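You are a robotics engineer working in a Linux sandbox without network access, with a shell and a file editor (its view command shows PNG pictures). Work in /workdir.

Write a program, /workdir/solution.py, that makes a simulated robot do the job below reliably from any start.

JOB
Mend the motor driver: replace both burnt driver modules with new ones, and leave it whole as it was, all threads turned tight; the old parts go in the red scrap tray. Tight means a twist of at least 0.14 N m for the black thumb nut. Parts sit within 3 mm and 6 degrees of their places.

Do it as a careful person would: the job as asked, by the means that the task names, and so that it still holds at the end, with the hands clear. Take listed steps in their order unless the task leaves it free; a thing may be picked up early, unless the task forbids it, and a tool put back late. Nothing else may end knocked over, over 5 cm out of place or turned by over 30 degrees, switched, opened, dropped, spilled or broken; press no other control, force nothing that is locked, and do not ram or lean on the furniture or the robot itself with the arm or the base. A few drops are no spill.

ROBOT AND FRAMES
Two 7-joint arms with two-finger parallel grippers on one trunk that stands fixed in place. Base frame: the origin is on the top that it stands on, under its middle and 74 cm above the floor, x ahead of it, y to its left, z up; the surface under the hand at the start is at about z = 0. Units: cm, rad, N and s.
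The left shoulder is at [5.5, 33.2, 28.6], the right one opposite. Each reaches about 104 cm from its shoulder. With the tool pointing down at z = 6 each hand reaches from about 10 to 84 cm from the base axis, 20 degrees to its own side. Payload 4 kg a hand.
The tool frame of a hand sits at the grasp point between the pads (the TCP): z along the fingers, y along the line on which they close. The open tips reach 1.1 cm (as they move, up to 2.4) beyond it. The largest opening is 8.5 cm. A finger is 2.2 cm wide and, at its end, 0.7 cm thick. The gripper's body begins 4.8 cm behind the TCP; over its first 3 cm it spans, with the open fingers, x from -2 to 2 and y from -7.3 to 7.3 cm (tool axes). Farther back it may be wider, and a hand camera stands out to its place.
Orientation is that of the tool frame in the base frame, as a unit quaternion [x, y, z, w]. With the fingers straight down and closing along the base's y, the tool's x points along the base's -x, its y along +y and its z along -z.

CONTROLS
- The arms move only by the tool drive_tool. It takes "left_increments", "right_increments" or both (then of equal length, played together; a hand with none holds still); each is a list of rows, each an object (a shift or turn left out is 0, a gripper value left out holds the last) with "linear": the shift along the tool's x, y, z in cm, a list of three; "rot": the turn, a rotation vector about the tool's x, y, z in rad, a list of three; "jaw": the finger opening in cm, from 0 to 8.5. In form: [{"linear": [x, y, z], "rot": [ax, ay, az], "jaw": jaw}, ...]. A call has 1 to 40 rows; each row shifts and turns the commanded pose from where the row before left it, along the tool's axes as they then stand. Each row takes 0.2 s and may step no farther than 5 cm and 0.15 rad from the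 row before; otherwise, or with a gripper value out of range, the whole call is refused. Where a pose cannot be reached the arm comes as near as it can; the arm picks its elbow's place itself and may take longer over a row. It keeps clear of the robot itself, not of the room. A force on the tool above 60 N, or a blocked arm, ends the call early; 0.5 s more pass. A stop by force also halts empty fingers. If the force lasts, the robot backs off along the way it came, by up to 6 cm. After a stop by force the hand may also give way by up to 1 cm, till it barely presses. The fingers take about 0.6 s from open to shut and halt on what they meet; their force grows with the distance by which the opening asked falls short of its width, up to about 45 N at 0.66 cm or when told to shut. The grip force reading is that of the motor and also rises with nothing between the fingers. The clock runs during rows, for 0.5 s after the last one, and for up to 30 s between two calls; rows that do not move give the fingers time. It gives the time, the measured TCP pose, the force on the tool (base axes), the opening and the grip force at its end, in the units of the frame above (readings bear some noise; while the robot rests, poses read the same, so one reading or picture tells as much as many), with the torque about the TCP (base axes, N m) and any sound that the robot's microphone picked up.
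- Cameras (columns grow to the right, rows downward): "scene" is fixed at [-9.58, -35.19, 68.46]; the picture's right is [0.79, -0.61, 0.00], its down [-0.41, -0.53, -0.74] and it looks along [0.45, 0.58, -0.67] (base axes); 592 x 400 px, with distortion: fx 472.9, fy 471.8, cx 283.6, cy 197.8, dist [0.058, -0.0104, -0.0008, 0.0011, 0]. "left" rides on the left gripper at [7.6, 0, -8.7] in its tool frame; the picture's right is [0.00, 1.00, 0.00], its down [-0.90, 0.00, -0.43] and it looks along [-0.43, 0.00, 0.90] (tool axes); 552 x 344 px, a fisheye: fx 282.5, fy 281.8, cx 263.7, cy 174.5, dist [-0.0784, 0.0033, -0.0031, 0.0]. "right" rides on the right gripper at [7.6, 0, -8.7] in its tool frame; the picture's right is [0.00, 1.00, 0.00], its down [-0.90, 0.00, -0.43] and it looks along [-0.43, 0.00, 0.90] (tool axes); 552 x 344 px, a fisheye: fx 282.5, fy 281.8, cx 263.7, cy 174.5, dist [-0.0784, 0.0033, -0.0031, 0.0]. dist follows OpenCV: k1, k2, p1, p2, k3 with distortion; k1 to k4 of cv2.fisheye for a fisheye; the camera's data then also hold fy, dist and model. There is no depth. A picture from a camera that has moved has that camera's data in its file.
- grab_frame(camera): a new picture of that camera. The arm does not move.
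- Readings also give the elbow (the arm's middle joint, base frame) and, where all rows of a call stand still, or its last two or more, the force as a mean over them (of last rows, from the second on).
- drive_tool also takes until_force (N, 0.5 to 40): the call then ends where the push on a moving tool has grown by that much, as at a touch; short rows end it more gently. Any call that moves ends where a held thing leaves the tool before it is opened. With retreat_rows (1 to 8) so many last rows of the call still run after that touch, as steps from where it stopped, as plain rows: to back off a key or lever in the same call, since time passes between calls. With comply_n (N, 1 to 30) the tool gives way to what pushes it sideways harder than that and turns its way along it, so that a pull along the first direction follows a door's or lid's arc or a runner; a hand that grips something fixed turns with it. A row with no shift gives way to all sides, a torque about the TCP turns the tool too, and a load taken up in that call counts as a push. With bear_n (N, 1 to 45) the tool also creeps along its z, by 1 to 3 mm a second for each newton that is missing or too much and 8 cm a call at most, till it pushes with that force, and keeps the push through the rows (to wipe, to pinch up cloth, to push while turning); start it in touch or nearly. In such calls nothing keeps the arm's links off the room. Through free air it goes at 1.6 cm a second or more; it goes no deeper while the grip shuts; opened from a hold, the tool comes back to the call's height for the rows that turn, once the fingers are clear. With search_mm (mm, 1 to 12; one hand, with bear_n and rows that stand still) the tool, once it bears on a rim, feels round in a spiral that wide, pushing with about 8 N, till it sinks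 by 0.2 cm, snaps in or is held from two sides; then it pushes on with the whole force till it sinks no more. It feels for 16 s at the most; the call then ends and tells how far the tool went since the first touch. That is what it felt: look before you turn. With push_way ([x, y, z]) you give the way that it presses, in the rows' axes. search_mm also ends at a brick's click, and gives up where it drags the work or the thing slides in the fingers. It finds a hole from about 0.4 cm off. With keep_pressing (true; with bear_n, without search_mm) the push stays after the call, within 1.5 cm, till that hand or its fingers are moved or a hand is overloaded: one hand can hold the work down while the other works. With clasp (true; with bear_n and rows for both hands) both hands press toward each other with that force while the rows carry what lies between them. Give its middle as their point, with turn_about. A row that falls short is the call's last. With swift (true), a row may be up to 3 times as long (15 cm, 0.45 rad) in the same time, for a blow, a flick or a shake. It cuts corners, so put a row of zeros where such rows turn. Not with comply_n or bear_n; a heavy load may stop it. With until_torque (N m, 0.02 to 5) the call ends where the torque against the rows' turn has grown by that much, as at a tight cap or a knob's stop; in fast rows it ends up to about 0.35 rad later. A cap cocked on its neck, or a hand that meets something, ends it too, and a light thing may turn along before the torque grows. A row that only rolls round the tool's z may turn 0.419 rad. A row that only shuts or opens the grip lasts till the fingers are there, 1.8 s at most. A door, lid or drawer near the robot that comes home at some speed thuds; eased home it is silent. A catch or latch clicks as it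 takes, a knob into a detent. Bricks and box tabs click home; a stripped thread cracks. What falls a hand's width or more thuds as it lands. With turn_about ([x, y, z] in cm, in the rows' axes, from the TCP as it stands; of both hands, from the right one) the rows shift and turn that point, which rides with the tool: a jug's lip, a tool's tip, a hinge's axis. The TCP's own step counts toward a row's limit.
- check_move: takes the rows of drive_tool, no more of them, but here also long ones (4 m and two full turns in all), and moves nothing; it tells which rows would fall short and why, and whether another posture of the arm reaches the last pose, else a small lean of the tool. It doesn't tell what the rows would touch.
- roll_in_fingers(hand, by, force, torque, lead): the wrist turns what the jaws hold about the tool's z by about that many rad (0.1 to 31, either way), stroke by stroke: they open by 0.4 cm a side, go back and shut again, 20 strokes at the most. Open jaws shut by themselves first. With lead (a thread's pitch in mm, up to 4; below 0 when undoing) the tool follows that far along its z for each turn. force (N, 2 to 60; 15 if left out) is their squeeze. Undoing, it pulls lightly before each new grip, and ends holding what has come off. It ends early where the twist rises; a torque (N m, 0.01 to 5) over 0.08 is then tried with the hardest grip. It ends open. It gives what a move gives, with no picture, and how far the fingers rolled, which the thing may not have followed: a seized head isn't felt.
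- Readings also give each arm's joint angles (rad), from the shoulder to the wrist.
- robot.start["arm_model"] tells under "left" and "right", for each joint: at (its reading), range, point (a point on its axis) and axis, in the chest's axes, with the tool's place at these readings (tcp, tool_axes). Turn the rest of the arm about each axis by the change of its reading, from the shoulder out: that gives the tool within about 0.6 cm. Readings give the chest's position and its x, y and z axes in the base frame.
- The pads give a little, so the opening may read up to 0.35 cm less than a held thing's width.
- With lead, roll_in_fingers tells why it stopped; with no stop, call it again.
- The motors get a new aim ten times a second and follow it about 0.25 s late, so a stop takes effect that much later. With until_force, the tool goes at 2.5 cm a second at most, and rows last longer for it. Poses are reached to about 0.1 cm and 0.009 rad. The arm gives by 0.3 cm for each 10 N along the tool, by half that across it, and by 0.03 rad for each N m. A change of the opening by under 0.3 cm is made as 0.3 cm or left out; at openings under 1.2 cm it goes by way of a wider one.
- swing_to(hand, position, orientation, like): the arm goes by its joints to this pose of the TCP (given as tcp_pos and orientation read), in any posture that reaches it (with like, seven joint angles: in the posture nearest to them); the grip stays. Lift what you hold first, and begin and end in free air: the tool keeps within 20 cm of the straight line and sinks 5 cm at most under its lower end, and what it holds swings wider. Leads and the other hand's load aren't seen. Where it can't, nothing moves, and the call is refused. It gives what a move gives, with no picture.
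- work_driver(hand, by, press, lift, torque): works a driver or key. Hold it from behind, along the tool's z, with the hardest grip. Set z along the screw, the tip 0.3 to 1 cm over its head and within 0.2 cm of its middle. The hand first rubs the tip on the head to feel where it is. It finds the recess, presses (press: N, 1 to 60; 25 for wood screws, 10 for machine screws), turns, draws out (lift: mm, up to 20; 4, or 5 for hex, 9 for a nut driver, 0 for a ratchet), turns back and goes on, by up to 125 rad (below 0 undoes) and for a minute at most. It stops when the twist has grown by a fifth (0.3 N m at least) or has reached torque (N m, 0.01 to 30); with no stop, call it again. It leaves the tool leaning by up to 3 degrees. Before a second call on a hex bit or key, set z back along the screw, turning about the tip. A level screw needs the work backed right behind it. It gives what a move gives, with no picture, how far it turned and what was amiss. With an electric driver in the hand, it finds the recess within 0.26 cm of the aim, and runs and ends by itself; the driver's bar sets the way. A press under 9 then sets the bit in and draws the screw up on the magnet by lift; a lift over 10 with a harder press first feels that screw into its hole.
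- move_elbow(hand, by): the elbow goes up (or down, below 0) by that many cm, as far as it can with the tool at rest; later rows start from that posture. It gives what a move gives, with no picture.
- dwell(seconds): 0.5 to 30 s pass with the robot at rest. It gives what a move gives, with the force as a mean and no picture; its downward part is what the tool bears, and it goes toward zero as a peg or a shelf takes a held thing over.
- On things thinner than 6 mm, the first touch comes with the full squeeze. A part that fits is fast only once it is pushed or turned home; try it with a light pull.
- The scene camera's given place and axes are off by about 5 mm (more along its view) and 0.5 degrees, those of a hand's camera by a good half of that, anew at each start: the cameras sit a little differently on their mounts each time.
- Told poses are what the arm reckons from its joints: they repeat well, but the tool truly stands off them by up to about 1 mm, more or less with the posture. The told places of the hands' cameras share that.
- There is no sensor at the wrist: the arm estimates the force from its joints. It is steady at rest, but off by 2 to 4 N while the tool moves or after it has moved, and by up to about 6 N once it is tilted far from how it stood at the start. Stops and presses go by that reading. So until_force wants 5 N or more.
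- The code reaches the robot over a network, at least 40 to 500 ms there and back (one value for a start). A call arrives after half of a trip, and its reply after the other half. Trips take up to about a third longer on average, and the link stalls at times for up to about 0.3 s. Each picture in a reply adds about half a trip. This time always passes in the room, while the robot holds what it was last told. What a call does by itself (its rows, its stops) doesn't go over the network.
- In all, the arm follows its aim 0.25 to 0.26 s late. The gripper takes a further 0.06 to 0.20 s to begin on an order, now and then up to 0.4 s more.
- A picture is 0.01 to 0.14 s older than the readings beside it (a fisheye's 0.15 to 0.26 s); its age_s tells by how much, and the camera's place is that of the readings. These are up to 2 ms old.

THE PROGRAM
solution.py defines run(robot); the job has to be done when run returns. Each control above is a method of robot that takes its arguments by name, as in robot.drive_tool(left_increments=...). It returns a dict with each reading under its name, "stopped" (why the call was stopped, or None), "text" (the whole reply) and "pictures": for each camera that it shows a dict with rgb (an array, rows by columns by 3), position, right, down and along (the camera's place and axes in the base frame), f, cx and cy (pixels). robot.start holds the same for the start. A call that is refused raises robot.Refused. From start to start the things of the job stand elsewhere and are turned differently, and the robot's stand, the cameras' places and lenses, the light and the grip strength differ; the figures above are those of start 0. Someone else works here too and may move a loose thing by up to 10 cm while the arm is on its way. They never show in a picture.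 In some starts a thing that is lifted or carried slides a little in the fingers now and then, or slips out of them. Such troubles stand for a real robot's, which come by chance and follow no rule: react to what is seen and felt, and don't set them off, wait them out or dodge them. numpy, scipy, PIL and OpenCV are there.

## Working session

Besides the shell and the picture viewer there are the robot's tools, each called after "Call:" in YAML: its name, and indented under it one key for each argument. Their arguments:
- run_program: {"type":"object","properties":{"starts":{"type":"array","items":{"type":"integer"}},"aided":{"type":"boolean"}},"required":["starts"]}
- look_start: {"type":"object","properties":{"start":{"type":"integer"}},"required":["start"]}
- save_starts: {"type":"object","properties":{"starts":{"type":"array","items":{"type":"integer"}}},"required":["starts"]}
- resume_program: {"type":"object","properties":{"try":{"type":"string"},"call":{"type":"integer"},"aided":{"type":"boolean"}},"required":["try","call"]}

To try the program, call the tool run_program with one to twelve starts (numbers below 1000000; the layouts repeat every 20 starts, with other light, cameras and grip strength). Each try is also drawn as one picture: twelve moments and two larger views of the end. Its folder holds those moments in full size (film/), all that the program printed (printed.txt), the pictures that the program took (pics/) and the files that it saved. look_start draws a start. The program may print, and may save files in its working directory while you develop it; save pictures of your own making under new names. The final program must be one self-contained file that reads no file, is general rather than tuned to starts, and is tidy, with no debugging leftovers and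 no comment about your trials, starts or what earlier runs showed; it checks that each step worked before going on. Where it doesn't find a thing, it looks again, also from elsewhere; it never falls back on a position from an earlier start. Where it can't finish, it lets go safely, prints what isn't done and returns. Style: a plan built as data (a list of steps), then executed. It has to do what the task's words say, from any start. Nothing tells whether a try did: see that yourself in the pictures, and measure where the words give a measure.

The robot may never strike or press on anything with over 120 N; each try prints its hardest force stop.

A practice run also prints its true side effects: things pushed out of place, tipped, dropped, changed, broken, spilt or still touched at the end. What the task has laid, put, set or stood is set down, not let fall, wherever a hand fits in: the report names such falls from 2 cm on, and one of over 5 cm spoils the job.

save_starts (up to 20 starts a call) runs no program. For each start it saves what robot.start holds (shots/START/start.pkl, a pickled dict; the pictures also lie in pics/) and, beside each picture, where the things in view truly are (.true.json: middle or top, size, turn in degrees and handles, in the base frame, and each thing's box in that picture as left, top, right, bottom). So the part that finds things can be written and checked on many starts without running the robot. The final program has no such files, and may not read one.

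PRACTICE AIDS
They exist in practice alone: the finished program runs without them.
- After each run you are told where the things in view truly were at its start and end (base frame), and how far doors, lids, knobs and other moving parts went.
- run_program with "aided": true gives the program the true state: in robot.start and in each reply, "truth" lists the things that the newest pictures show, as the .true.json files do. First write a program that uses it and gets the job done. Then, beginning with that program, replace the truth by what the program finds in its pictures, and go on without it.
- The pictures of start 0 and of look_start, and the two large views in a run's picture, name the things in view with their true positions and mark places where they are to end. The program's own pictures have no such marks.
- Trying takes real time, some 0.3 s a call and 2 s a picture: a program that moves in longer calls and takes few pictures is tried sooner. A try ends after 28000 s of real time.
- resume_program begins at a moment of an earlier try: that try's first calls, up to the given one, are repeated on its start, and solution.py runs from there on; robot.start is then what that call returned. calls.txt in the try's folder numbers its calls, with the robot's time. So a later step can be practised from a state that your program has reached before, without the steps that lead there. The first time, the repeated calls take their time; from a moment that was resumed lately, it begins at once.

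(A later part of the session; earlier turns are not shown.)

```bash
cd /workdir && cat src/a_head.py src/b_view.py src/f_arm.py
```

```text
"""Mend the motor driver: open it, swap the burnt modules, close it and tighten its nuts.

Lengths are in cm, forces in N. A pose is a pair (place, axes) in the base frame.
"""
import time
from collections import namedtuple
from itertools import islice, product

import cv2
import numpy as np
from scipy.optimize import least_squares
from scipy.spatial.transform import Rotation

X, Y, Z = np.eye(3)


class Trouble(Exception):
    """A step did not work."""


# ---------------------------------------------------------------- geometry

def unit(v):
    return np.asarray(v, float) / (np.linalg.norm(v) + 1e-12)


def turn(vector):
    return Rotation.from_rotvec(vector).as_matrix()


def about(axis, degrees):
    return turn(unit(axis) * np.radians(degrees))


def down(yaw):
    """Tool axes with the fingers down; the hand camera stands out opposite to `yaw`."""
    return about(Z, yaw) @ np.diag([-1.0, 1.0, -1.0])


def heading(v):
    return np.degrees(np.arctan2(v[1], v[0]))


def wrap(degrees, period=360):
    return (degrees + period / 2) % period - period / 2


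def angle(a, b):
    return np.degrees(np.arctan2(np.linalg.norm(np.cross(a, b)), np.dot(a, b)))


def flat(v):
    return np.array([v[0], v[1], 0.0])


def apart(a, b):
    """Distance of two places, seen from above."""
    return np.hypot(a[0] - b[0], a[1] - b[1])


def swing_twist(start, end):
    """Split the turn between two tool frames into a tilt of z and a roll about it."""
    tilt = unit(np.cross(start[:, 2], end[:, 2])) * np.radians(angle(start[:, 2], end[:, 2]))
    rest = (turn(tilt) @ start).T @ end
    return tilt, np.arctan2(rest[1, 0], rest[0, 0])


class Pose:
    """A frame: its origin and its axes (as columns)."""

    def __init__(self, place, axes=np.eye(3)):
        self.place, self.axes = np.array(place, float), axes

    def __call__(self, points):
        return np.asarray(points, float) @ self.axes.T + self.place

    def __matmul__(self, other):
        return Pose(self(other.place), self.axes @ other.axes)

    def inverse(self):
        return Pose(-self.place @ self.axes, self.axes.T)

    def nudged(self, step):
        """Shifted by step[:3] and turned by step[3:] about its own origin, in base axes."""
        return Pose(self.place + step[:3], turn(step[3:]) @ self.axes)

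    def raised(self, by):
        return Pose(self.place + Z * by, self.axes)

    def at(self, z):
        return self.raised(z - self.place[2])

    @property
    def yaw(self):
        return heading(self.axes[:, 0])

    @property
    def tilt(self):
        return angle(self.axes[:, 2], Z)


# ---------------------------------------------------------------- pictures

class View:
    """A picture and where it was taken; `mount` corrects the told place of the camera."""

    def __init__(self, picture, mount=np.zeros(6)):
        self.picture = picture
        self.rgb = picture['rgb'].astype(np.float32)
        self.focal = np.array([picture['f'], picture.get('fy', picture['f'])])
        self.middle = np.array([picture['cx'], picture['cy']])
        self.told = Pose(picture['position'], np.array([picture[k] for k in ('right', 'down', 'along')]).T)
        self.remount(mount)

    def remount(self, mount):
        self.camera = self.told @ Pose(mount[:3], turn(mount[3:]))

    def bend(self, off_axis):
        """Distance from the picture's middle, in focal lengths, of a ray at this angle."""
        k = self.picture['dist']
        if len(k) == 4:
            return off_axis * np.polyval([*k[::-1], 1], off_axis ** 2)
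        r = np.tan(np.minimum(off_axis, 1.0))
        return r * np.polyval([k[1], k[0], 1], r ** 2)

    def project(self, points):
        local = self.camera.inverse()(points)
        r = np.linalg.norm(local[..., :2], axis=-1, keepdims=True) + 1e-9
        return self.middle + self.focal * local[..., :2] / r * self.bend(np.arctan2(r, local[..., 2:]))

    def sample(self, image, pixels):
        pixels = pixels.astype(np.float32)
        return cv2.remap(image, pixels[..., 0], pixels[..., 1], cv2.INTER_LINEAR)

    def plan(self, image, z, cell):
        """The image as a map of the level z, and the place of that map's first cell."""
        ahead = 0 if len(self.picture['dist']) == 4 else 45
        corner = self.camera.place[:2] + unit(self.camera.axes[:2, 2]) * ahead - 45
        xs, ys = np.meshgrid(*(np.arange(c, c + 90, cell) for c in corner))
        return self.sample(image, self.project(np.dstack([xs, ys, np.full_like(xs, z)]))), corner

    def patches(self, mask, z, gap=0.2, cell=0.1):
        """The mask's patches as they would lie at height z: (pose, length, width, area) of each."""
        plan, corner = self.plan(mask.astype(np.uint8), z, cell)
        plan = cv2.morphologyEx(plan, cv2.MORPH_CLOSE, disc(gap / cell))
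        found = []
        for outline in cv2.findContours(plan, cv2.RETR_EXTERNAL, cv2.CHAIN_APPROX_SIMPLE)[0]:
            middle, (a, b), degrees = cv2.minAreaRect(outline)
            pose = Pose([*(corner + np.array(middle) * cell), z], about(Z, wrap(degrees + 90 * (a > b), 180)))
            found.append((pose, max(a, b) * cell, min(a, b) * cell, cv2.contourArea(outline) * cell ** 2))
        return found


def disc(width):
    size = int(width) // 2 * 2 + 1
    return cv2.getStructuringElement(cv2.MORPH_ELLIPSE, (size, size))


def ramp(value, low, high):
    return np.clip((value - low) / (high - low), 0, 1)


# ---------------------------------------------------------------- arms

TIP = 2.3          # how far the nearly shut fingertips reach beyond the TCP
FINGER_HALF, FINGER_THICK = 1.1, 0.7
COLUMNS = [(0, 0), (5.5, 33.2), (5.5, -33.2)]   # where the robot stands on the bench


class Chain:
    """An arm's joints, to choose postures that keep the elbow near the robot."""

    def __init__(self, start, hand):
        model = start['arm_model'][hand]
        chest = Pose(start['chest position'], np.array(start['chest axes']).T)
        self.side = 1 if hand == 'left' else -1
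        self.at, self.range, self.points = np.array(model['at']), np.array(model['range']), chest(model['point'])
        self.axes = np.array([unit(chest.axes @ axis) for axis in model['axis']])
        self.tool = chest @ Pose(model['tcp'], np.array(model['tool_axes']).T)

    def forward(self, joints):
        """The tool's pose, and a point and the axis of each joint."""
        frame, points, axes = Pose([0, 0, 0]), [], []
        for point, axis, turned in zip(self.points, self.axes, turn(self.axes * (joints - self.at)[:, None])):
            points.append(frame(point))
            axes.append(frame.axes @ axis)
            frame = frame @ Pose(point - turned @ point, turned)
        return frame @ self.tool, np.array(points), np.array(axes)

    def swivel(self, joints):
        """How far the elbow leans outward from straight above the line from shoulder to wrist."""
        points = self.forward(joints)[1]
        line, elbow = unit(points[5] - points[1]), points[3] - points[1]
        up = unit(Z - line * line[2])
        return np.arctan2(self.side * elbow @ np.cross(up, line), elbow @ up)

    def solve(self, joints, goal, swivel=None):
        joints = np.array(joints, float)
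        for _ in range(60):
            tool, points, axes = self.forward(joints)
            slopes = np.vstack([np.cross(axes, tool.place - points).T / 40, axes.T])
            error = np.r_[(goal.place - tool.place) / 40, Rotation.from_matrix(goal.axes @ tool.axes.T).as_rotvec()]
            if swivel is not None:
                now = self.swivel(joints)
                row = [(self.swivel(joints + 1e-4 * way) - now) / 1e-4 for way in np.eye(7)[:4]]
                slopes, error = np.vstack([slopes, row + [0, 0, 0]]), np.r_[error, swivel - now]
            if np.abs(error).max() < 1e-3:
                return joints
            step = slopes.T @ np.linalg.solve(slopes @ slopes.T + 1e-4 * np.eye(len(error)), error)
            joints += step * min(1, 0.3 / np.abs(step).max())
        return None

    def posture(self, goal, swivel):
        """Joint angles for a tool pose with the elbow up, or None."""
        wrist = goal([0, 0, -31]) - self.points[1]
        lean = -np.sign(swivel) * 0.6
        joints = np.array([lean - self.side * np.arctan2(wrist[1], wrist[0]), 0.5, lean, 1.9, 0, 0.8, 0])
        joints[6] = self.side * swing_twist(self.forward(joints)[0].axes, goal.axes)[1]
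        joints = self.solve(joints, goal, np.radians(swivel))
        if joints is None:
            return None
        joints[6] = wrap(joints[6], 2 * np.pi)
        return joints if ((joints > self.range[:, 0] + 0.03) & (joints < self.range[:, 1] - 0.03)).all() else None

    def route(self, start, end):
        """Postures between two others, so close together that the tool keeps to a straight line."""
        first, last = self.forward(start)[0], self.forward(end)[0]
        for count in range(1 + int(abs(end[6] - start[6]) / 2.4), 9):
            way = [start]
            for part in np.arange(1, count) / count:
                joints = start + (end - start) * part
                axes = self.forward(joints)[0].axes
                pointing = unit(first.axes[:, 2] * (1 - part) + last.axes[:, 2] * part)
                goal = Pose(first.place * (1 - part) + last.place * part, turn(np.cross(axes[:, 2], pointing)) @ axes)
                solved = self.solve(joints, goal)
                way.append(joints if solved is None else solved)
            way.append(end)
            places = [self.forward(joints)[0].place for joints in way]
            bulges = [self.forward((a + b) / 2)[0].place - (p + q) / 2
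                      for a, b, p, q in zip(way, way[1:], places, places[1:])]
            if np.linalg.norm(bulges, axis=1).max() < 0.7:
                break
        return way[1:-1]


def roll_rows(radians):
    count = int(np.ceil(abs(radians) / 0.41))
    return [{'rot': [0, 0, radians / count]}] * count


class Arm:
    """One arm with its gripper and camera. `aim` is the pose last commanded, `tool` the one measured."""

    def __init__(self, robot, hand):
        self.robot, self.hand = robot, hand
        self.chain = Chain(robot.start, hand)
        self.mount = np.zeros(6)
        self.reply = robot.start
        self.aim = self.tool
        self.holds = None      # width of what is held
        self.parted = None     # where it last parted from a thing against the plan

    def reading(self, name):
        return np.array(self.reply[f'{self.hand}_{name}'], float)

    @property
    def tool(self):
        return Pose(self.reading('tcp_pos'), Rotation.from_quat(self.reading('orientation')).as_matrix())

    @property
    def width(self):
        return float(self.reading('grip_width'))

    def note(self, reply):
        """Take in a reply; the fingers go on shutting if what they held is gone."""
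        self.reply = reply
        if self.holds and self.width < self.holds - 0.5:
            self.holds, self.aim, self.parted = None, self.tool, self.tool.place
            raise Trouble('it slipped out of the fingers')

    def look(self):
        time.sleep(0.3)
        return View(self.robot.grab_frame(camera=self.hand)['pictures'][self.hand], self.mount)

    def drive(self, rows, **options):
        """Play rows; gives the reason if they were stopped."""
        for first in range(0, len(rows), 40):
            self.note(self.robot.drive_tool(**{f'{self.hand}_increments': rows[first:first + 40]}, **options))
            if self.reply['stopped']:
                break
        for row in rows:
            self.aim = self.aim @ Pose(row.get('linear', [0, 0, 0]), turn(row.get('rot', [0, 0, 0])))
        if self.reply['stopped'] or 'bear_n' in options:
            self.aim = self.tool
        return self.reply['stopped']

    def glide(self, goal, step=3.0, **options):
        """Go to a pose in a straight line; gives the reason if it was stopped."""
        tilt, twist = swing_twist(self.aim.axes, goal.axes)
        shift = goal.place - self.aim.place
        count = int(np.ceil(max(1, np.linalg.norm(shift) / step, (np.linalg.norm(tilt) + abs(twist)) / 0.14)))
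        frames = [turn(tilt * k / count) @ self.aim.axes @ turn(Z * twist * k / count) for k in range(count + 1)]
        return self.drive([{'linear': (shift @ a / count).tolist(), 'rot': Rotation.from_matrix(a.T @ b).as_rotvec().tolist()}
                           for a, b in zip(frames, frames[1:])], **options)

    def shift(self, by, step=3.0, **options):
        return self.glide(Pose(self.aim.place + by, self.aim.axes), step, **options)

    def rise(self, z, step=3.0):
        if self.aim.place[2] < z:
            self.shift(Z * (z - self.aim.place[2]), step)

    def jaw(self, opening):
        self.holds = None
        self.drive([{'jaw': float(opening)}])

    def grip(self, width):
        self.jaw(max(0, width - 1))
        if abs(self.width - width) > 0.35:
            self.jaw(width + 1)
            raise Trouble('the grip missed')
        self.holds = width

    def roll(self, **options):
        self.reply = self.robot.roll_in_fingers(hand=self.hand, **options)
        self.aim = self.tool
        return self.reply['stopped'] or ''

    def strain(self, goal, swivel=-20):
        """How far the wrist is rolled from its middle at a pose; infinite where it is out of reach."""
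        joints = self.chain.posture(goal, swivel)
        if joints is None or min(apart(goal([7.6, 0, -8.7]), column) for column in COLUMNS) < 11:
            return np.inf
        return abs(joints[6])

    def travel(self, goal, swivel=-20, wrist=None):
        """Go through free air to a pose, with the elbow at that swivel. `wrist` sets the last joint instead of the roll."""
        postures = (self.chain.posture(goal, swivel + change) for change in (0, -12, 12, -24, 24))
        end = next((joints for joints in postures if joints is not None), None)
        if end is None:
            raise Trouble(f'the {self.hand} hand cannot reach {np.round(goal.place)}')
        if wrist is not None:
            goal = goal @ Pose([0, 0, 0], turn(Z * self.chain.side * (wrist - end[6])))
            end[6] = wrist
        stops = [(self.chain.forward(joints)[0], joints) for joints in self.chain.route(self.reading('joint angles'), end)]
        for pose, joints in stops + [(goal, end)]:
            try:
                self.note(self.robot.swing_to(hand=self.hand, position=pose.place.tolist(), like=joints.tolist(),
                                              orientation=Rotation.from_matrix(pose.axes).as_quat().tolist()))
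                self.aim = self.tool if self.reply['stopped'] else pose
            except self.robot.Refused:
                print('swing refused', pose.place, joints, __import__('sys').exc_info()[1])  #dev
                self.glide(pose)
        if np.linalg.norm(self.tool.place - goal.place) > 1 or np.abs(self.tool.axes - goal.axes).max() > 0.1:
            self.aim = self.tool
            raise Trouble(f'the {self.hand} hand was stopped on its way to {np.round(goal.place)}')

    def views(self, stations):
        """Look from one station after the other, leaving out those that the empty hand does not get to."""
        for station in stations:
            try:
                self.travel(station)
            except Trouble:
                continue
            yield self.look()
```

```bash
cd /workdir && sed -n 282,385p src/g_job.py
```

```text
        arm = self.left
        arm.travel(self.over(0, end * STUD_Y, CARRY, 90), -10)
        self.follow_guard(arm.look())
        self.take(arm, self.over(0, end * STUD_Y, 10.15, 90), 3.0, 1.95)
        arm.jaw(2.7)
        self.spin(8, -1)
        if not any('come off' in arm.roll(by=-15, force=30, lead=-1.0) for _ in range(3)):
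            raise Trouble('the nut does not come off')
        self.nuts[end] = self.hint = self.site([0, end * STUD_Y, NUT_STARTED])
        arm.grip(1.9)
        return Pose([0, 0, arm.tool.place[2] - NUT_STARTED - 0.05])

    def take_off_nut(self, end):
        arm, spot = self.left, self.board([*NUT_SPOTS[end], MAT_TOP + 0.7])
        self.others = [place for other, place in self.nuts.items() if other != end]
        held = self.fetch(NUT, self.hint, spot) if end in self.nuts else self.unscrew(end)
        arm.rise(CARRY)
        arm.look()  #dev
        arm.travel(self.over(*NUT_SPOTS[end], CARRY))
        self.set_down(arm, Pose(spot, arm.aim.axes) @ Pose(-held.place), 3.0)
        arm.rise(CRUISE)
        self.nuts[end] = self.find(NUT, spot).place

    def start_nut(self, end):
        """Set a nut on its stud: there it sinks lower than where it stands on the stud's end."""
        arm = self.left
        self.others = [place for other, place in self.nuts.items() if other != end]
        held = self.fetch(NUT, self.hint, self.nuts[end])
        arm.rise(CARRY)
        arm.travel(self.over(0, end * STUD_Y, CARRY), -45)
        self.follow_guard(arm.look())
        on_end = NUT_STARTED + 0.33 + held.place[2]
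        for offset in [0 * X, 0.45 * Y] + FEELING:
            above = self.over(*(end * STUD_Y * Y + offset)[:2], 0) @ Pose(-flat(held.place))
            arm.glide(above.at(on_end + 1.0), 1.0)
            arm.shift(-Z * 1.6, 0.15, until_force=6)
            print('nut down', offset, arm.tool.place[2] - held.place[2])  #dev
            if arm.tool.place[2] < on_end - 0.19:
                arm.jaw(2.7)
                arm.glide(above.at(NUT_STARTED + 1.75))
                del self.nuts[end]
                return
            on_end = max(on_end, arm.tool.place[2])
            arm.shift(Z * 0.6)
        arm.rise(CARRY)
        arm.travel(Pose(self.nuts[end], arm.aim.axes).at(CARRY))
        raise Trouble('the nut does not go onto its stud')

    def holds_fast(self):
        """Turn on with the hardest grip till a twist of about twice the one needed is felt, or slips the fingers."""
        arm, twists, narrowest = self.left, [], np.inf
        arm.jaw(0)
        for _ in range(16):
            narrowest = min(narrowest, arm.width)
            arm.drive([{'rot': [0, 0, 0.08]}, {}])
            twists.append(arm.reading('ft_torque')[2])
            print('  twist', twists[-1], arm.width)  #dev
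            if sum(twists[-5:]) / 5 > 0.27 or arm.width > narrowest + 0.07:
                return True
        return False

    def tighten(self, end):
        arm = self.left
        for _ in range(5):
            if 'twist' in arm.roll(by=12, force=30, lead=0.8, torque=0.22):
                arm.travel(self.over(0, end * STUD_Y, 10.1, 270), -30, wrist=-0.5)
                if self.holds_fast():
                    arm.jaw(3.0)
                    return
        raise Trouble('the nut does not get tight')

    def is_down(self):
        """Feel for the top of the nut under the hand: it must sit on the guard."""
        arm = self.left
        arm.rise(NUT_DOWN + 0.7 + TIP + 0.9)
        arm.jaw(0)
        arm.shift(-Z * 1.5, 0.15, until_force=6)
        high = arm.tool.place[2] - TIP - 0.7 - NUT_DOWN
        print('nut top', high)  #dev
        arm.rise(CARRY)
        return abs(high) < 0.22

    def put_on_nut(self, end):
        arm = self.left
        if end in self.nuts:
            self.start_nut(end)
            if 'twist' not in arm.roll(by=5, force=30, lead=0.8, torque=0.2):
                arm.travel(Pose(arm.tool.place, down(270)), -45, wrist=-0.8)
                self.spin(7, 1)
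        else:
            arm.travel(self.over(0, end * STUD_Y, CARRY, 270), -45, wrist=-0.8)
            self.nuts[end] = self.site([0, end * STUD_Y, NUT_STARTED])
            self.take(arm, arm.aim.at(10.15), 3.0, 1.95)
            del self.nuts[end]
            arm.jaw(2.7)
        self.tighten(end)
        if not self.is_down():
            self.take_off_nut(end)
            raise Trouble('the nut jammed before it was down')

    # ------------------------------------------------------------ plates

    def above_plate(self, pose):
        hovers = [pose.at(max(CRUISE, pose.place[2] + 4)) @ Pose([0, 0, 0], down(yaw)) for yaw in (90, 270)]
```

```bash
cd /workdir && cat src/d_solids.py; cat build.py; cat dev/tail.py; cat tmp/lib.py
```

```text
# ---------------------------------------------------------------- small parts, by drawing and comparing

BODY, PALE, DARK, VAGUE = (255, 0, 0), (0, 255, 0), (0, 0, 255), (110, 0, 0)


class Prism:
    """A convex upright solid: an outline between two heights, and how its top and the rest look."""

    def __init__(self, outline, low, high, top, rest):
        n = len(outline)
        self.corners = np.array([[x, y, z] for z in (low, high) for x, y in outline])
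        self.faces = [list(range(n, 2 * n)), list(range(n - 1, -1, -1))]
        self.faces += [[i, (i + 1) % n, (i + 1) % n + n, i + n] for i in range(n)]
        self.looks = [top] + [rest] * (n + 1)
        a, b, c = (self.corners[[face[k] for face in self.faces]] for k in range(3))
        self.anchors, self.normals, self.levels = a, np.cross(b - a, c - b), (low, high)


def box(half_x, half_y, low, high, top, rest, y=0.0):
    return Prism([(-half_x, y - half_y), (half_x, y - half_y), (half_x, y + half_y), (-half_x, y + half_y)],
                 low, high, top, rest)


def drum(radius, low, high):
    return Prism([radius * spoke[:2] for spoke in spokes(24)], low, high, BODY, BODY)


class Window:
    """The part of a view around some points, to compare with drawings of a solid."""
    FINE = 4

    def __init__(self, view, points, radius, looks):
        around = np.reshape(points, (-1, 1, 3)) + radius * np.vstack([view.camera.axes.T[:2], -view.camera.axes.T[:2]])
        pixels = view.project(around).reshape(-1, 2)
        size = np.array(view.rgb.shape[1::-1])
        self.view = view
        self.low = np.clip(pixels.min(axis=0), 0, size - 8).astype(int)
        high = np.clip(pixels.max(axis=0), self.low + 8, size).astype(int)
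        self.seen = looks(view.rgb)[self.low[1]:high[1], self.low[0]:high[0]]

    def draw(self, solid, poses):
        height, width = self.seen.shape[:2]
        canvas = np.zeros((height * self.FINE, width * self.FINE, 3), np.uint8)
        for pose in poses:
            eye = pose.inverse()(self.view.camera.place)
            for prism in sorted(solid, key=lambda p: -abs(np.clip(eye[2], *p.levels) - eye[2])):
                pixels = (self.view.project(pose(prism.corners)) - self.low + 0.5) * self.FINE - 0.5
                facing = ((eye - prism.anchors) * prism.normals).sum(axis=1) > 0
                for k in np.flatnonzero(facing):
                    cv2.fillConvexPoly(canvas, np.int32(pixels[prism.faces[k]] * 16), prism.looks[k], shift=4)
        return cv2.GaussianBlur(cv2.resize(canvas, (width, height), interpolation=cv2.INTER_AREA) / 255, (0, 0), 0.8)

    def misses(self, solid, poses):
        """The first look must match both ways; the others only where the drawing has them."""
        drawn = self.draw(solid, poses)
        return np.r_[(drawn[..., 0] - self.seen[..., 0]).ravel(), 0.7 * (drawn[..., 1:] * (1 - self.seen[..., 1:])).ravel()]


def mismatch(windows, solid, poses):
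    """How badly the drawings fit: 0 is exact, 1 is no better than drawing nothing."""
    wrong = sum((window.misses(solid, poses) ** 2).sum() for window in windows)
    return wrong / (sum((window.seen[..., 0] ** 2).sum() for window in windows) + 1)


def fit_solid(windows, solid, pose, free, seats=(Pose([0, 0, 0]),), behind=(), rounds=8):
    """Move a pose, with a solid at each of its seats, till the drawings match the windows.

    `behind` holds the poses of like solids that stay where they are."""
    def scene(pose):
        return [*behind, *(pose @ seat for seat in seats)]

    def misses(numbers):
        return np.concatenate([window.misses(solid, scene(pose.nudged(numbers @ free))) for window in windows])

    lever = 1 + max(np.linalg.norm(seat.place[:2]) for seat in seats)
    probes = np.diag([0.05 if way[:3].any() else 0.05 / lever for way in free])
    for _ in range(rounds):
        slopes = np.array([misses(probe) - misses(-probe) for probe in probes]) / 2
        step = np.linalg.solve(slopes @ slopes.T + 0.01 * np.eye(len(free)), -slopes @ misses(0 * probes[0]))
        pose = pose.nudged(np.clip(step, -4, 4) @ probes @ free)
        if np.abs(step).max() < 0.1:
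            break
    return pose, mismatch(windows, solid, scene(pose))


def module_looks(rgb):
    """How red, how pale blue and how dark each pixel is."""
    r, g, b = cv2.split(rgb)
    red = ramp((r - np.maximum(g, b)) / (r + 40), 0.05, 0.3) * ramp(r, 50, 90) * (1 - ramp((g - b) / (r + 40), 0.15, 0.3))
    pale = ramp(cv2.GaussianBlur(g, (0, 0), 1), 70, 100) * ramp((b - r) / (b + 1), 0.1, 0.22)
    return np.dstack([np.minimum(cv2.morphologyEx(red, cv2.MORPH_CLOSE, disc(5)), 1 - pale), pale,
                      1 - ramp(rgb.max(axis=2), 80, 120)])


def black_looks(rgb):
    """A black part may shine, but it lacks the colour of the ground around it; on grey ground it is darker."""
    ground = cv2.medianBlur(rgb.astype(np.uint8), 101) + np.float32(1)
    hue = ground - ground.mean(axis=2, keepdims=True)
    rgb, colour = cv2.GaussianBlur(rgb, (0, 0), 0.8), (hue ** 2).sum(axis=2) + 1
    brightness, coloured = rgb.sum(axis=2) / ground.sum(axis=2), ramp(np.sqrt(colour) / ground.sum(axis=2), 0.05, 0.07)
    likeness = coloured * (rgb * hue).sum(axis=2) / colour + (1 - coloured) * (brightness - 0.05)
    body = (1 - ramp(likeness, 0.3, 0.6)) * (1 - ramp(brightness, 1.3, 1.5))
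    return np.dstack([body, np.ones_like(body), np.ones_like(body)])


# A way to hold a part: the line on which the fingers close, its width there, the middle and half length
# of the strip that they touch, and how far their tips may pass that middle.
Hold = namedtuple('Hold', 'axis width middle half depth')


class Kind:
    """A kind of small part: its shape, how it looks, how it can lie, and how it can be held."""

    def __init__(self, name, solid, looks, rests, fitting_holds, other_holds=()):
        self.name, self.solid, self.looks, self.rests = name, solid, looks, rests
        self.fitting_holds, self.holds = fitting_holds, [*other_holds, *fitting_holds]
        self.corners = np.vstack([prism.corners for prism in solid])

    def lowest(self, pose):
        return pose(self.corners)[:, 2].min()

    def spots(self, view):
        """Where things of this colour and size show, if they lie on the bench."""
        mask = cv2.morphologyEx(np.uint8(self.looks(view.rgb)[..., 0] > 0.5), cv2.MORPH_OPEN, disc(3))
        return [pose.place for pose, length, width, area in view.patches(mask, 1.6) if length < 5.5 and width > 0.7 and area > 1]

    def fit(self, views, guess, free, behind=()):
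        windows = [Window(view, guess.place, 2.1, self.looks) for view in views]
        return fit_solid(windows, self.solid, guess, free, behind=behind)

    def fit_resting(self, views, place, again=True):
        """Find which way the part lies: try each of its ways of resting at each heading."""
        windows, fits = [Window(view, place, 2.4, self.looks) for view in views], []
        for rest in self.rests:
            starts = [Pose(place, about(Z, yaw) @ rest) for yaw in range(0, 360, 20)]
            starts.sort(key=lambda pose: mismatch(windows, self.solid, [pose]))
            fits += [fit_solid(windows, self.solid, pose, SLIDE_AND_RISE) for pose in starts[:4]]
        pose, wrong = min(fits, key=lambda fit: fit[1] * (1 if fit[0].tilt < 10 else 1.3))
        return self.fit_resting(views, pose.place, False) if again and 0.13 < wrong < 0.7 else (pose, wrong)


def module_solid(plug, pad, pad_sides):
    """A module's origin is the middle of its board; its label points along -y."""
    return [box(0.95, 0.3, -1.08, -0.08, plug, plug), box(1.05, 1.4, -0.08, 0.08, BODY, BODY),
            box(0.63, 0.63, 0.08, 0.55, pad, pad_sides, y=0.2)]


MODULE_RESTS = [about(X, a) for a in (0, 42, -42, 180)] + [about(Y, a) for a in (84, -84)]
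BY_ENDS, BY_SIDES = Hold(Y, 2.8, 0 * Z, 0.9 * X, 0.85), Hold(X, 2.1, 0 * Z, 0.9 * Y, 1.0)
BY_PAD = [Hold(axis, 1.26, np.array([0, 0.2, 0.35]), 0.6 * along, 0.2) for axis, along in ((X, Y), (Y, X))]
NEW = Kind('new module', module_solid(DARK, PALE, VAGUE), module_looks, MODULE_RESTS, [BY_ENDS], [BY_SIDES, *BY_PAD])
BURNT = Kind('burnt module', module_solid(BODY, BODY, BODY), black_looks, MODULE_RESTS, [BY_ENDS, BY_SIDES])
NUT = Kind('nut', [drum(0.5, -0.7, 0), drum(0.93, 0, 0.62)], black_looks,
           [about(X, a) for a in (0, 90, 180)], [Hold(spoke, 1.9, 0.3 * Z, 0.3 * Z, 1.0) for spoke in spokes(8)[:4]])


def meeting(eyes, spots):
    """Where two lines of sight come closest, and how close."""
    ways = np.array(spots) - eyes
    reaches = np.linalg.lstsq((ways * [[1], [-1]]).T, eyes[1] - eyes[0], rcond=None)[0]
    first, second = eyes + ways * reaches[:, None]
    return (first + second) / 2, np.linalg.norm(first - second)
"""build.py final | build.py dev [last] [run step]"""
import sys, glob, base64, pickle, re
src = ''.join(open(f).read() for f in sorted(glob.glob('/workdir/src/*.py')))
if sys.argv[1] == 'final':
    src = ''.join(l for l in src.splitlines(True) if not l.rstrip().endswith('#dev'))
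else:
    last = sys.argv[2] if len(sys.argv) > 2 else 'None'
    state = None
    if len(sys.argv) > 3:
        raw = open(f'/workdir/runs/{sys.argv[3]}/state{sys.argv[4]}.pkl', 'rb').read(); state = base64.b64encode(raw)
        print('resume', sys.argv[3], 'call', pickle.loads(raw)['calls'])
    src += open('/workdir/dev/tail.py').read() + f'\nLAST = {last}\nSTATE = {state!r}\n'
compile(src, 'solution.py', 'exec')
open('/workdir/solution.py', 'w').write(src)


# ---- development wrapper
import pickle, base64, traceback
np.set_printoptions(suppress=True, precision=3, linewidth=220)
_print = print
def print(*a):
    with open('log.txt', 'a') as f: _print(*a, file=f)
    if str(a[0]).startswith('Trouble'): _print(*a)

class Spy:
    def __init__(s, robot, n):
        s.r, s.start, s.Refused, s.n, s.step = robot, robot.start, robot.Refused, n, ''
    def __getattr__(s, name):
        def call(**kw):
            s.n += 1
            res = getattr(s.r, name)(**kw)
            h = kw.get('hand') or kw.get('camera') or ('left' if 'left_increments' in kw else 'right')
            if name == 'grab_frame':
                pic = dict(res['pictures'][h]); arm = getattr(s.job, h)
                pic.update(tcp=arm.tool.place, R=arm.tool.axes, truth=res.get('truth'), width=arm.width, mount=arm.mount, step=s.step)
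                if s.job.site is not None: pic['site'] = (s.job.site.place, s.job.site.axes)
                pickle.dump(pic, open(f'p{s.n:03d}.pkl', 'wb')); print(f'   {s.n} picture {h}')
                return res
            rows = kw.get(h + '_increments')
            what = f"{len(rows)} rows {rows[0] if len(rows) == 1 and 'jaw' in rows[0] else ''}" if rows else ''
            opt = {k: v for k, v in kw.items() if not k.endswith('increments') and k not in ('hand', 'position', 'orientation', 'like', 'push_way')}
            print(f"   {s.n} {h[0]} {name[:5]} {what} {opt or ''} -> {res[h + '_tcp_pos']} F {res[h + '_ft_force']} w {res[h + '_grip_width']} q7 {res[h + '_joint angles'][6]:.2f} el {np.round(res[h + '_elbow'])} t {res['t']} {res.get('heard') or ''} {res.get('fingers rolled') or ''} {(res['stopped'] or '')[:200]}")
            return res
        return call

def run(robot):
    first, calls = 0, 0
    if STATE:
        saved = pickle.loads(base64.b64decode(STATE)); first, calls = saved['next'], saved['calls']
        robot.start.setdefault('arm_model', saved['arm_model'])
    spy = Spy(robot, calls); job = Job(spy); spy.job = job
    pack = lambda v: ('pose', v.place, v.axes) if isinstance(v, Pose) else {k: pack(x) for k, x in v.items()} if isinstance(v, dict) else v
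    unpack = lambda v: Pose(*v[1:]) if isinstance(v, tuple) and len(v) == 3 and isinstance(v[0], str) else {k: unpack(x) for k, x in v.items()} if isinstance(v, dict) else v
    if STATE:
        vars(job).update(unpack(saved['job'])); job.left.mount = saved['mount']
    for number, (name, action, *arguments) in list(enumerate(PLAN))[first:LAST]:
        print(f'== {number} {name} (after call {spy.n})'); spy.step = name
        try:
            if not perform(job, name, action, *arguments):
                print('FAILED', number, name); _print('FAILED', number, name); return
        except Exception as e:
            print('FAILED', traceback.format_exc()); _print('FAILED', number, name, repr(e))
            return
        pickle.dump(dict(next=number + 1, calls=spy.n, arm_model=robot.start['arm_model'], mount=job.left.mount,
                         job=pack({k: v for k, v in vars(job).items() if k not in ('robot', 'left', 'right')})), open(f'state{number + 1}.pkl', 'wb'))
    print('ALL DONE'); _print('ALL DONE')
import pickle,json,sys,glob,os
exec(''.join(open(f).read() for f in sorted(glob.glob('/workdir/src/[a-g]_*.py'))))
np.set_printoptions(suppress=True,precision=3,linewidth=200)
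def L(f): return pickle.load(open(f,'rb'))
def T(p,n): return [t for t in p['truth'] if n in t['name'] and 'centre' in t]
```

```bash
cd /workdir && cat src/c_edges.py; ls runs | tail -20
```

```text
# ---------------------------------------------------------------- plates, by their edges

# The ways in which a fit may move a thing: rows of (shift, turn) in base axes.
ANY_WAY = np.eye(6)
SLIDE, SLIDE_AND_RISE = ANY_WAY[[0, 1, 5]], ANY_WAY[[0, 1, 2, 5]]


class Edges:
    """For marks on a thing (point, normal): where the image falls most steeply along each normal."""

    def __init__(self, view, image, pose, marks, reach):
        points, normals = (np.array(a, float) for a in zip(*marks))
        offsets = np.arange(-reach, reach + 0.01, 0.02)
        pixels = view.project(pose(points[:, None] + normals[:, None] * offsets[:, None]))
        fall = -np.gradient(cv2.GaussianBlur(view.sample(image, pixels), (0, 0), 2.5, sigmaY=0.01), axis=1)
        best, steepest = fall.argmax(axis=1), fall.max(axis=1)
        inside = ((pixels > 2) & (pixels < np.array(image.shape[::-1]) - 3)).all(axis=(1, 2))
        clear = inside & (best > 0) & (best < len(offsets) - 1) & (steepest > max(0.6, 0.2 * np.median(steepest)))
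        tangent = view.project(pose(points + 0.05 * np.cross(Z, normals))) - view.project(pose(points))
        across = tangent[:, ::-1] * [1, -1]
        across *= 2 * reach / (across * (pixels[:, -1] - pixels[:, 0])).sum(axis=1, keepdims=True)
        self.view, self.points, self.across = view, points[clear], across[clear]
        self.pixels = pixels[np.arange(len(best)), best][clear]
        self.in_sight = max(inside.sum(), len(marks) * 0.7)

    def gaps(self, pose):
        return ((self.view.project(pose(self.points)) - self.pixels) * self.across).sum(axis=1)

    def share(self, pose):
        return (np.abs(self.gaps(pose)) < 0.08).sum() / self.in_sight


def fit_edges(view, image, pose, marks, reaches, free):
    """Move a pose till its marks lie on edges of the image; also gives the share that do."""
    for reach in reaches:
        edges = Edges(view, image, pose, marks, reach)
        step = least_squares(lambda v: np.r_[edges.gaps(pose.nudged(v @ free)), 0.03 * v],
                             np.zeros(len(free)), loss='cauchy', f_scale=reach / 5, max_nfev=15).x
        pose = pose.nudged(step @ free)
    return pose, edges.share(pose)


def spokes(count):
    return [about(Z, 360 * k / count) @ X for k in range(count)]


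class Plate:
    """A plate that sits on the two studs. Its origin is the middle of its top, its y runs along it."""
    HALF_X, HALF_Y = 2.2, 8.6
    name, thickness, top, piled = '', 0, 0, 0   # `top` on the studs, `piled` when set aside

    def rim(self, view, pose):
        """Marks on those sides of the top under which no wall shows."""
        eye = pose.inverse()(view.camera.place)
        marks = [([s * self.HALF_X, y, 0], s * X) for s in (-1, 1) for y in np.linspace(-8, 8, 33)]
        marks += [([x, s * self.HALF_Y, 0], s * Y) for s in (-1, 1) for x in np.linspace(-1.9, 1.9, 20)]
        return [(point, normal) for point, normal in marks if (eye - point) @ normal < 0.3]

    def image(self, view):
        return view.rgb.mean(axis=2)

    def fit(self, view, guess, free, doubt=0.0):
        """Fit the plate, beginning at several places within `doubt` of the guess: its patterns repeat."""
        image, marks = self.image(view), self.marks(view, guess)
        shifts = np.arange(-doubt, doubt + 0.1, 0.25)
        starts = [guess.nudged(np.array([x, y, z, 0, 0, 0])) for x in shifts for y in shifts
                  for z in (shifts[::3] if free[:, 2].any() else [0])]
        starts.sort(key=lambda start: -Edges(view, image, start, marks, 0.25).share(start))
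        return max((fit_edges(view, image, start, marks, (0.34, 0.34, 0.25, 0.16), free) for start in starts[:8]),
                   key=lambda fit: fit[1])

    def spot(self, view, z, cell=0.25):
        """Where on the level z the view looks most like this plate, and how much."""
        plan, corner = view.plan(self.feature(view), z, cell)
        grid = np.dstack(np.meshgrid(*[np.arange(-40, 41) * cell] * 2))
        best = (Pose([0, 0, z]), -np.inf)
        for yaw in range(-90, 90, 3):
            pattern = self.pattern(*np.abs(grid @ about(Z, yaw)[:2, :2]).transpose(2, 0, 1)).astype(np.float32)
            pattern = np.where(pattern > 0, pattern / pattern[pattern > 0].sum(), -pattern / pattern[pattern < 0].sum())
            _, score, _, cells = cv2.minMaxLoc(cv2.matchTemplate(plan, pattern, cv2.TM_CCORR))
            if score > best[1]:
                best = (Pose([*(corner + (np.array(cells) + 40) * cell), z], about(Z, yaw)), score)
        return best


class Guard(Plate):
    name, thickness, top, piled = 'fan guard', 0.9, 7.5, 1.9
    SLOTS = np.arange(-9, 10) * 0.72

    def image(self, view):
        return 2 * view.rgb[..., 0] - view.rgb[..., 2]

    def marks(self, view, pose):
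        return (self.rim(view, pose) + [([s * 1.75, y, 0], -s * X) for y in self.SLOTS for s in (-1, 1)]
                + [([x, y + s * 0.19, 0], -s * Y) for y in self.SLOTS for s in (-1, 1) for x in (-1.1, 0, 1.1)])

    def feature(self, view):
        r, g, b = cv2.split(view.rgb)
        yellow = (r > 70) & (b < 0.55 * g) & (g > 0.55 * r) & (g < 0.95 * r)
        return cv2.morphologyEx(yellow.astype(np.float32), cv2.MORPH_CLOSE, disc(9))

    def pattern(self, x, y):
        return 2 * ((x < 2.3) & (y < 8.7)) - 1 * ((x < 3.8) & (y < 9.7))


class Fan(Plate):
    name, thickness, top, piled = 'fan block', 1.2, 6.6, 3.1

    def marks(self, view, pose):
        return [(y * Y + 0.68 * spoke, spoke) for y in (-4.575, 0, 4.575) for spoke in spokes(20)]

    def feature(self, view):
        return ramp(view.rgb.min(axis=2), 40, 110)

    def pattern(self, x, y):
        from_hub = np.hypot(x, np.minimum(y, np.abs(y - 4.575)))
        return 1 * (from_hub < 0.55) - 1 * ((from_hub > 1) & (x < 2) & (y < 7))


class Sink(Plate):
    name, thickness, top, piled = 'heat sink', 1.8, 5.4, 4.9
    FINS = np.arange(-4, 5) * 0.5275

    def marks(self, view, pose):
        return ([([x + s * 0.1, y, 0], s * X) for x in self.FINS for s in (-1, 1) for y in (-6, -3, 3, 6)]
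                + [([x + 0.26, s * 6.98, 0], -s * Y) for x in self.FINS[:-1] for s in (-1, 1)] * 3 + self.rim(view, pose)[::2])

    def feature(self, view):
        grey = view.rgb.min(axis=2)
        return ramp(cv2.blur(np.abs(grey - cv2.GaussianBlur(grey, (0, 0), 3)), (5, 5)), 4, 16)

    def pattern(self, x, y):
        return 2 * ((x < 2.3) & (y < 7.1)) - 1 * ((x < 3.8) & (y < 8.6))


GUARD, FAN, SINK = Guard(), Fan(), Sink()


def fit_mount(views, poses):
    """The camera's true seat on the hand: the one with which all views agree on the guard's pose."""
    start = Pose([*poses[0].place[:2], GUARD.top], about(Z, poses[0].yaw))
    numbers = np.zeros(9)

    def guard(numbers):
        for view in views:
            view.remount(numbers[:6])
        return start.nudged(numbers[6:] @ SLIDE)

    def gaps(numbers):
        pose = guard(numbers)
        return np.concatenate([seen.gaps(pose) for seen in edges])

    for softness in (0.3, 0.05, 0.03):
        edges = [Edges(view, GUARD.image(view), pose, GUARD.marks(view, pose), 0.2) for view, pose in zip(views, poses)]
        numbers = least_squares(gaps, numbers, loss='soft_l1', f_scale=softness, x_scale='jac').x
        poses = [guard(numbers)] * len(views)
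    return numbers[:6], poses[0], min(seen.share(poses[0]) for seen in edges)
025_start0
025_start17
025_start3
025_start9
026_start0
026_start11
026_start12
026_start16
026_start17
026_start2
026_start3
026_start9
027_start0
027_start1
027_start12
027_start14
027_start15
027_start16
027_start2
027_start9
```

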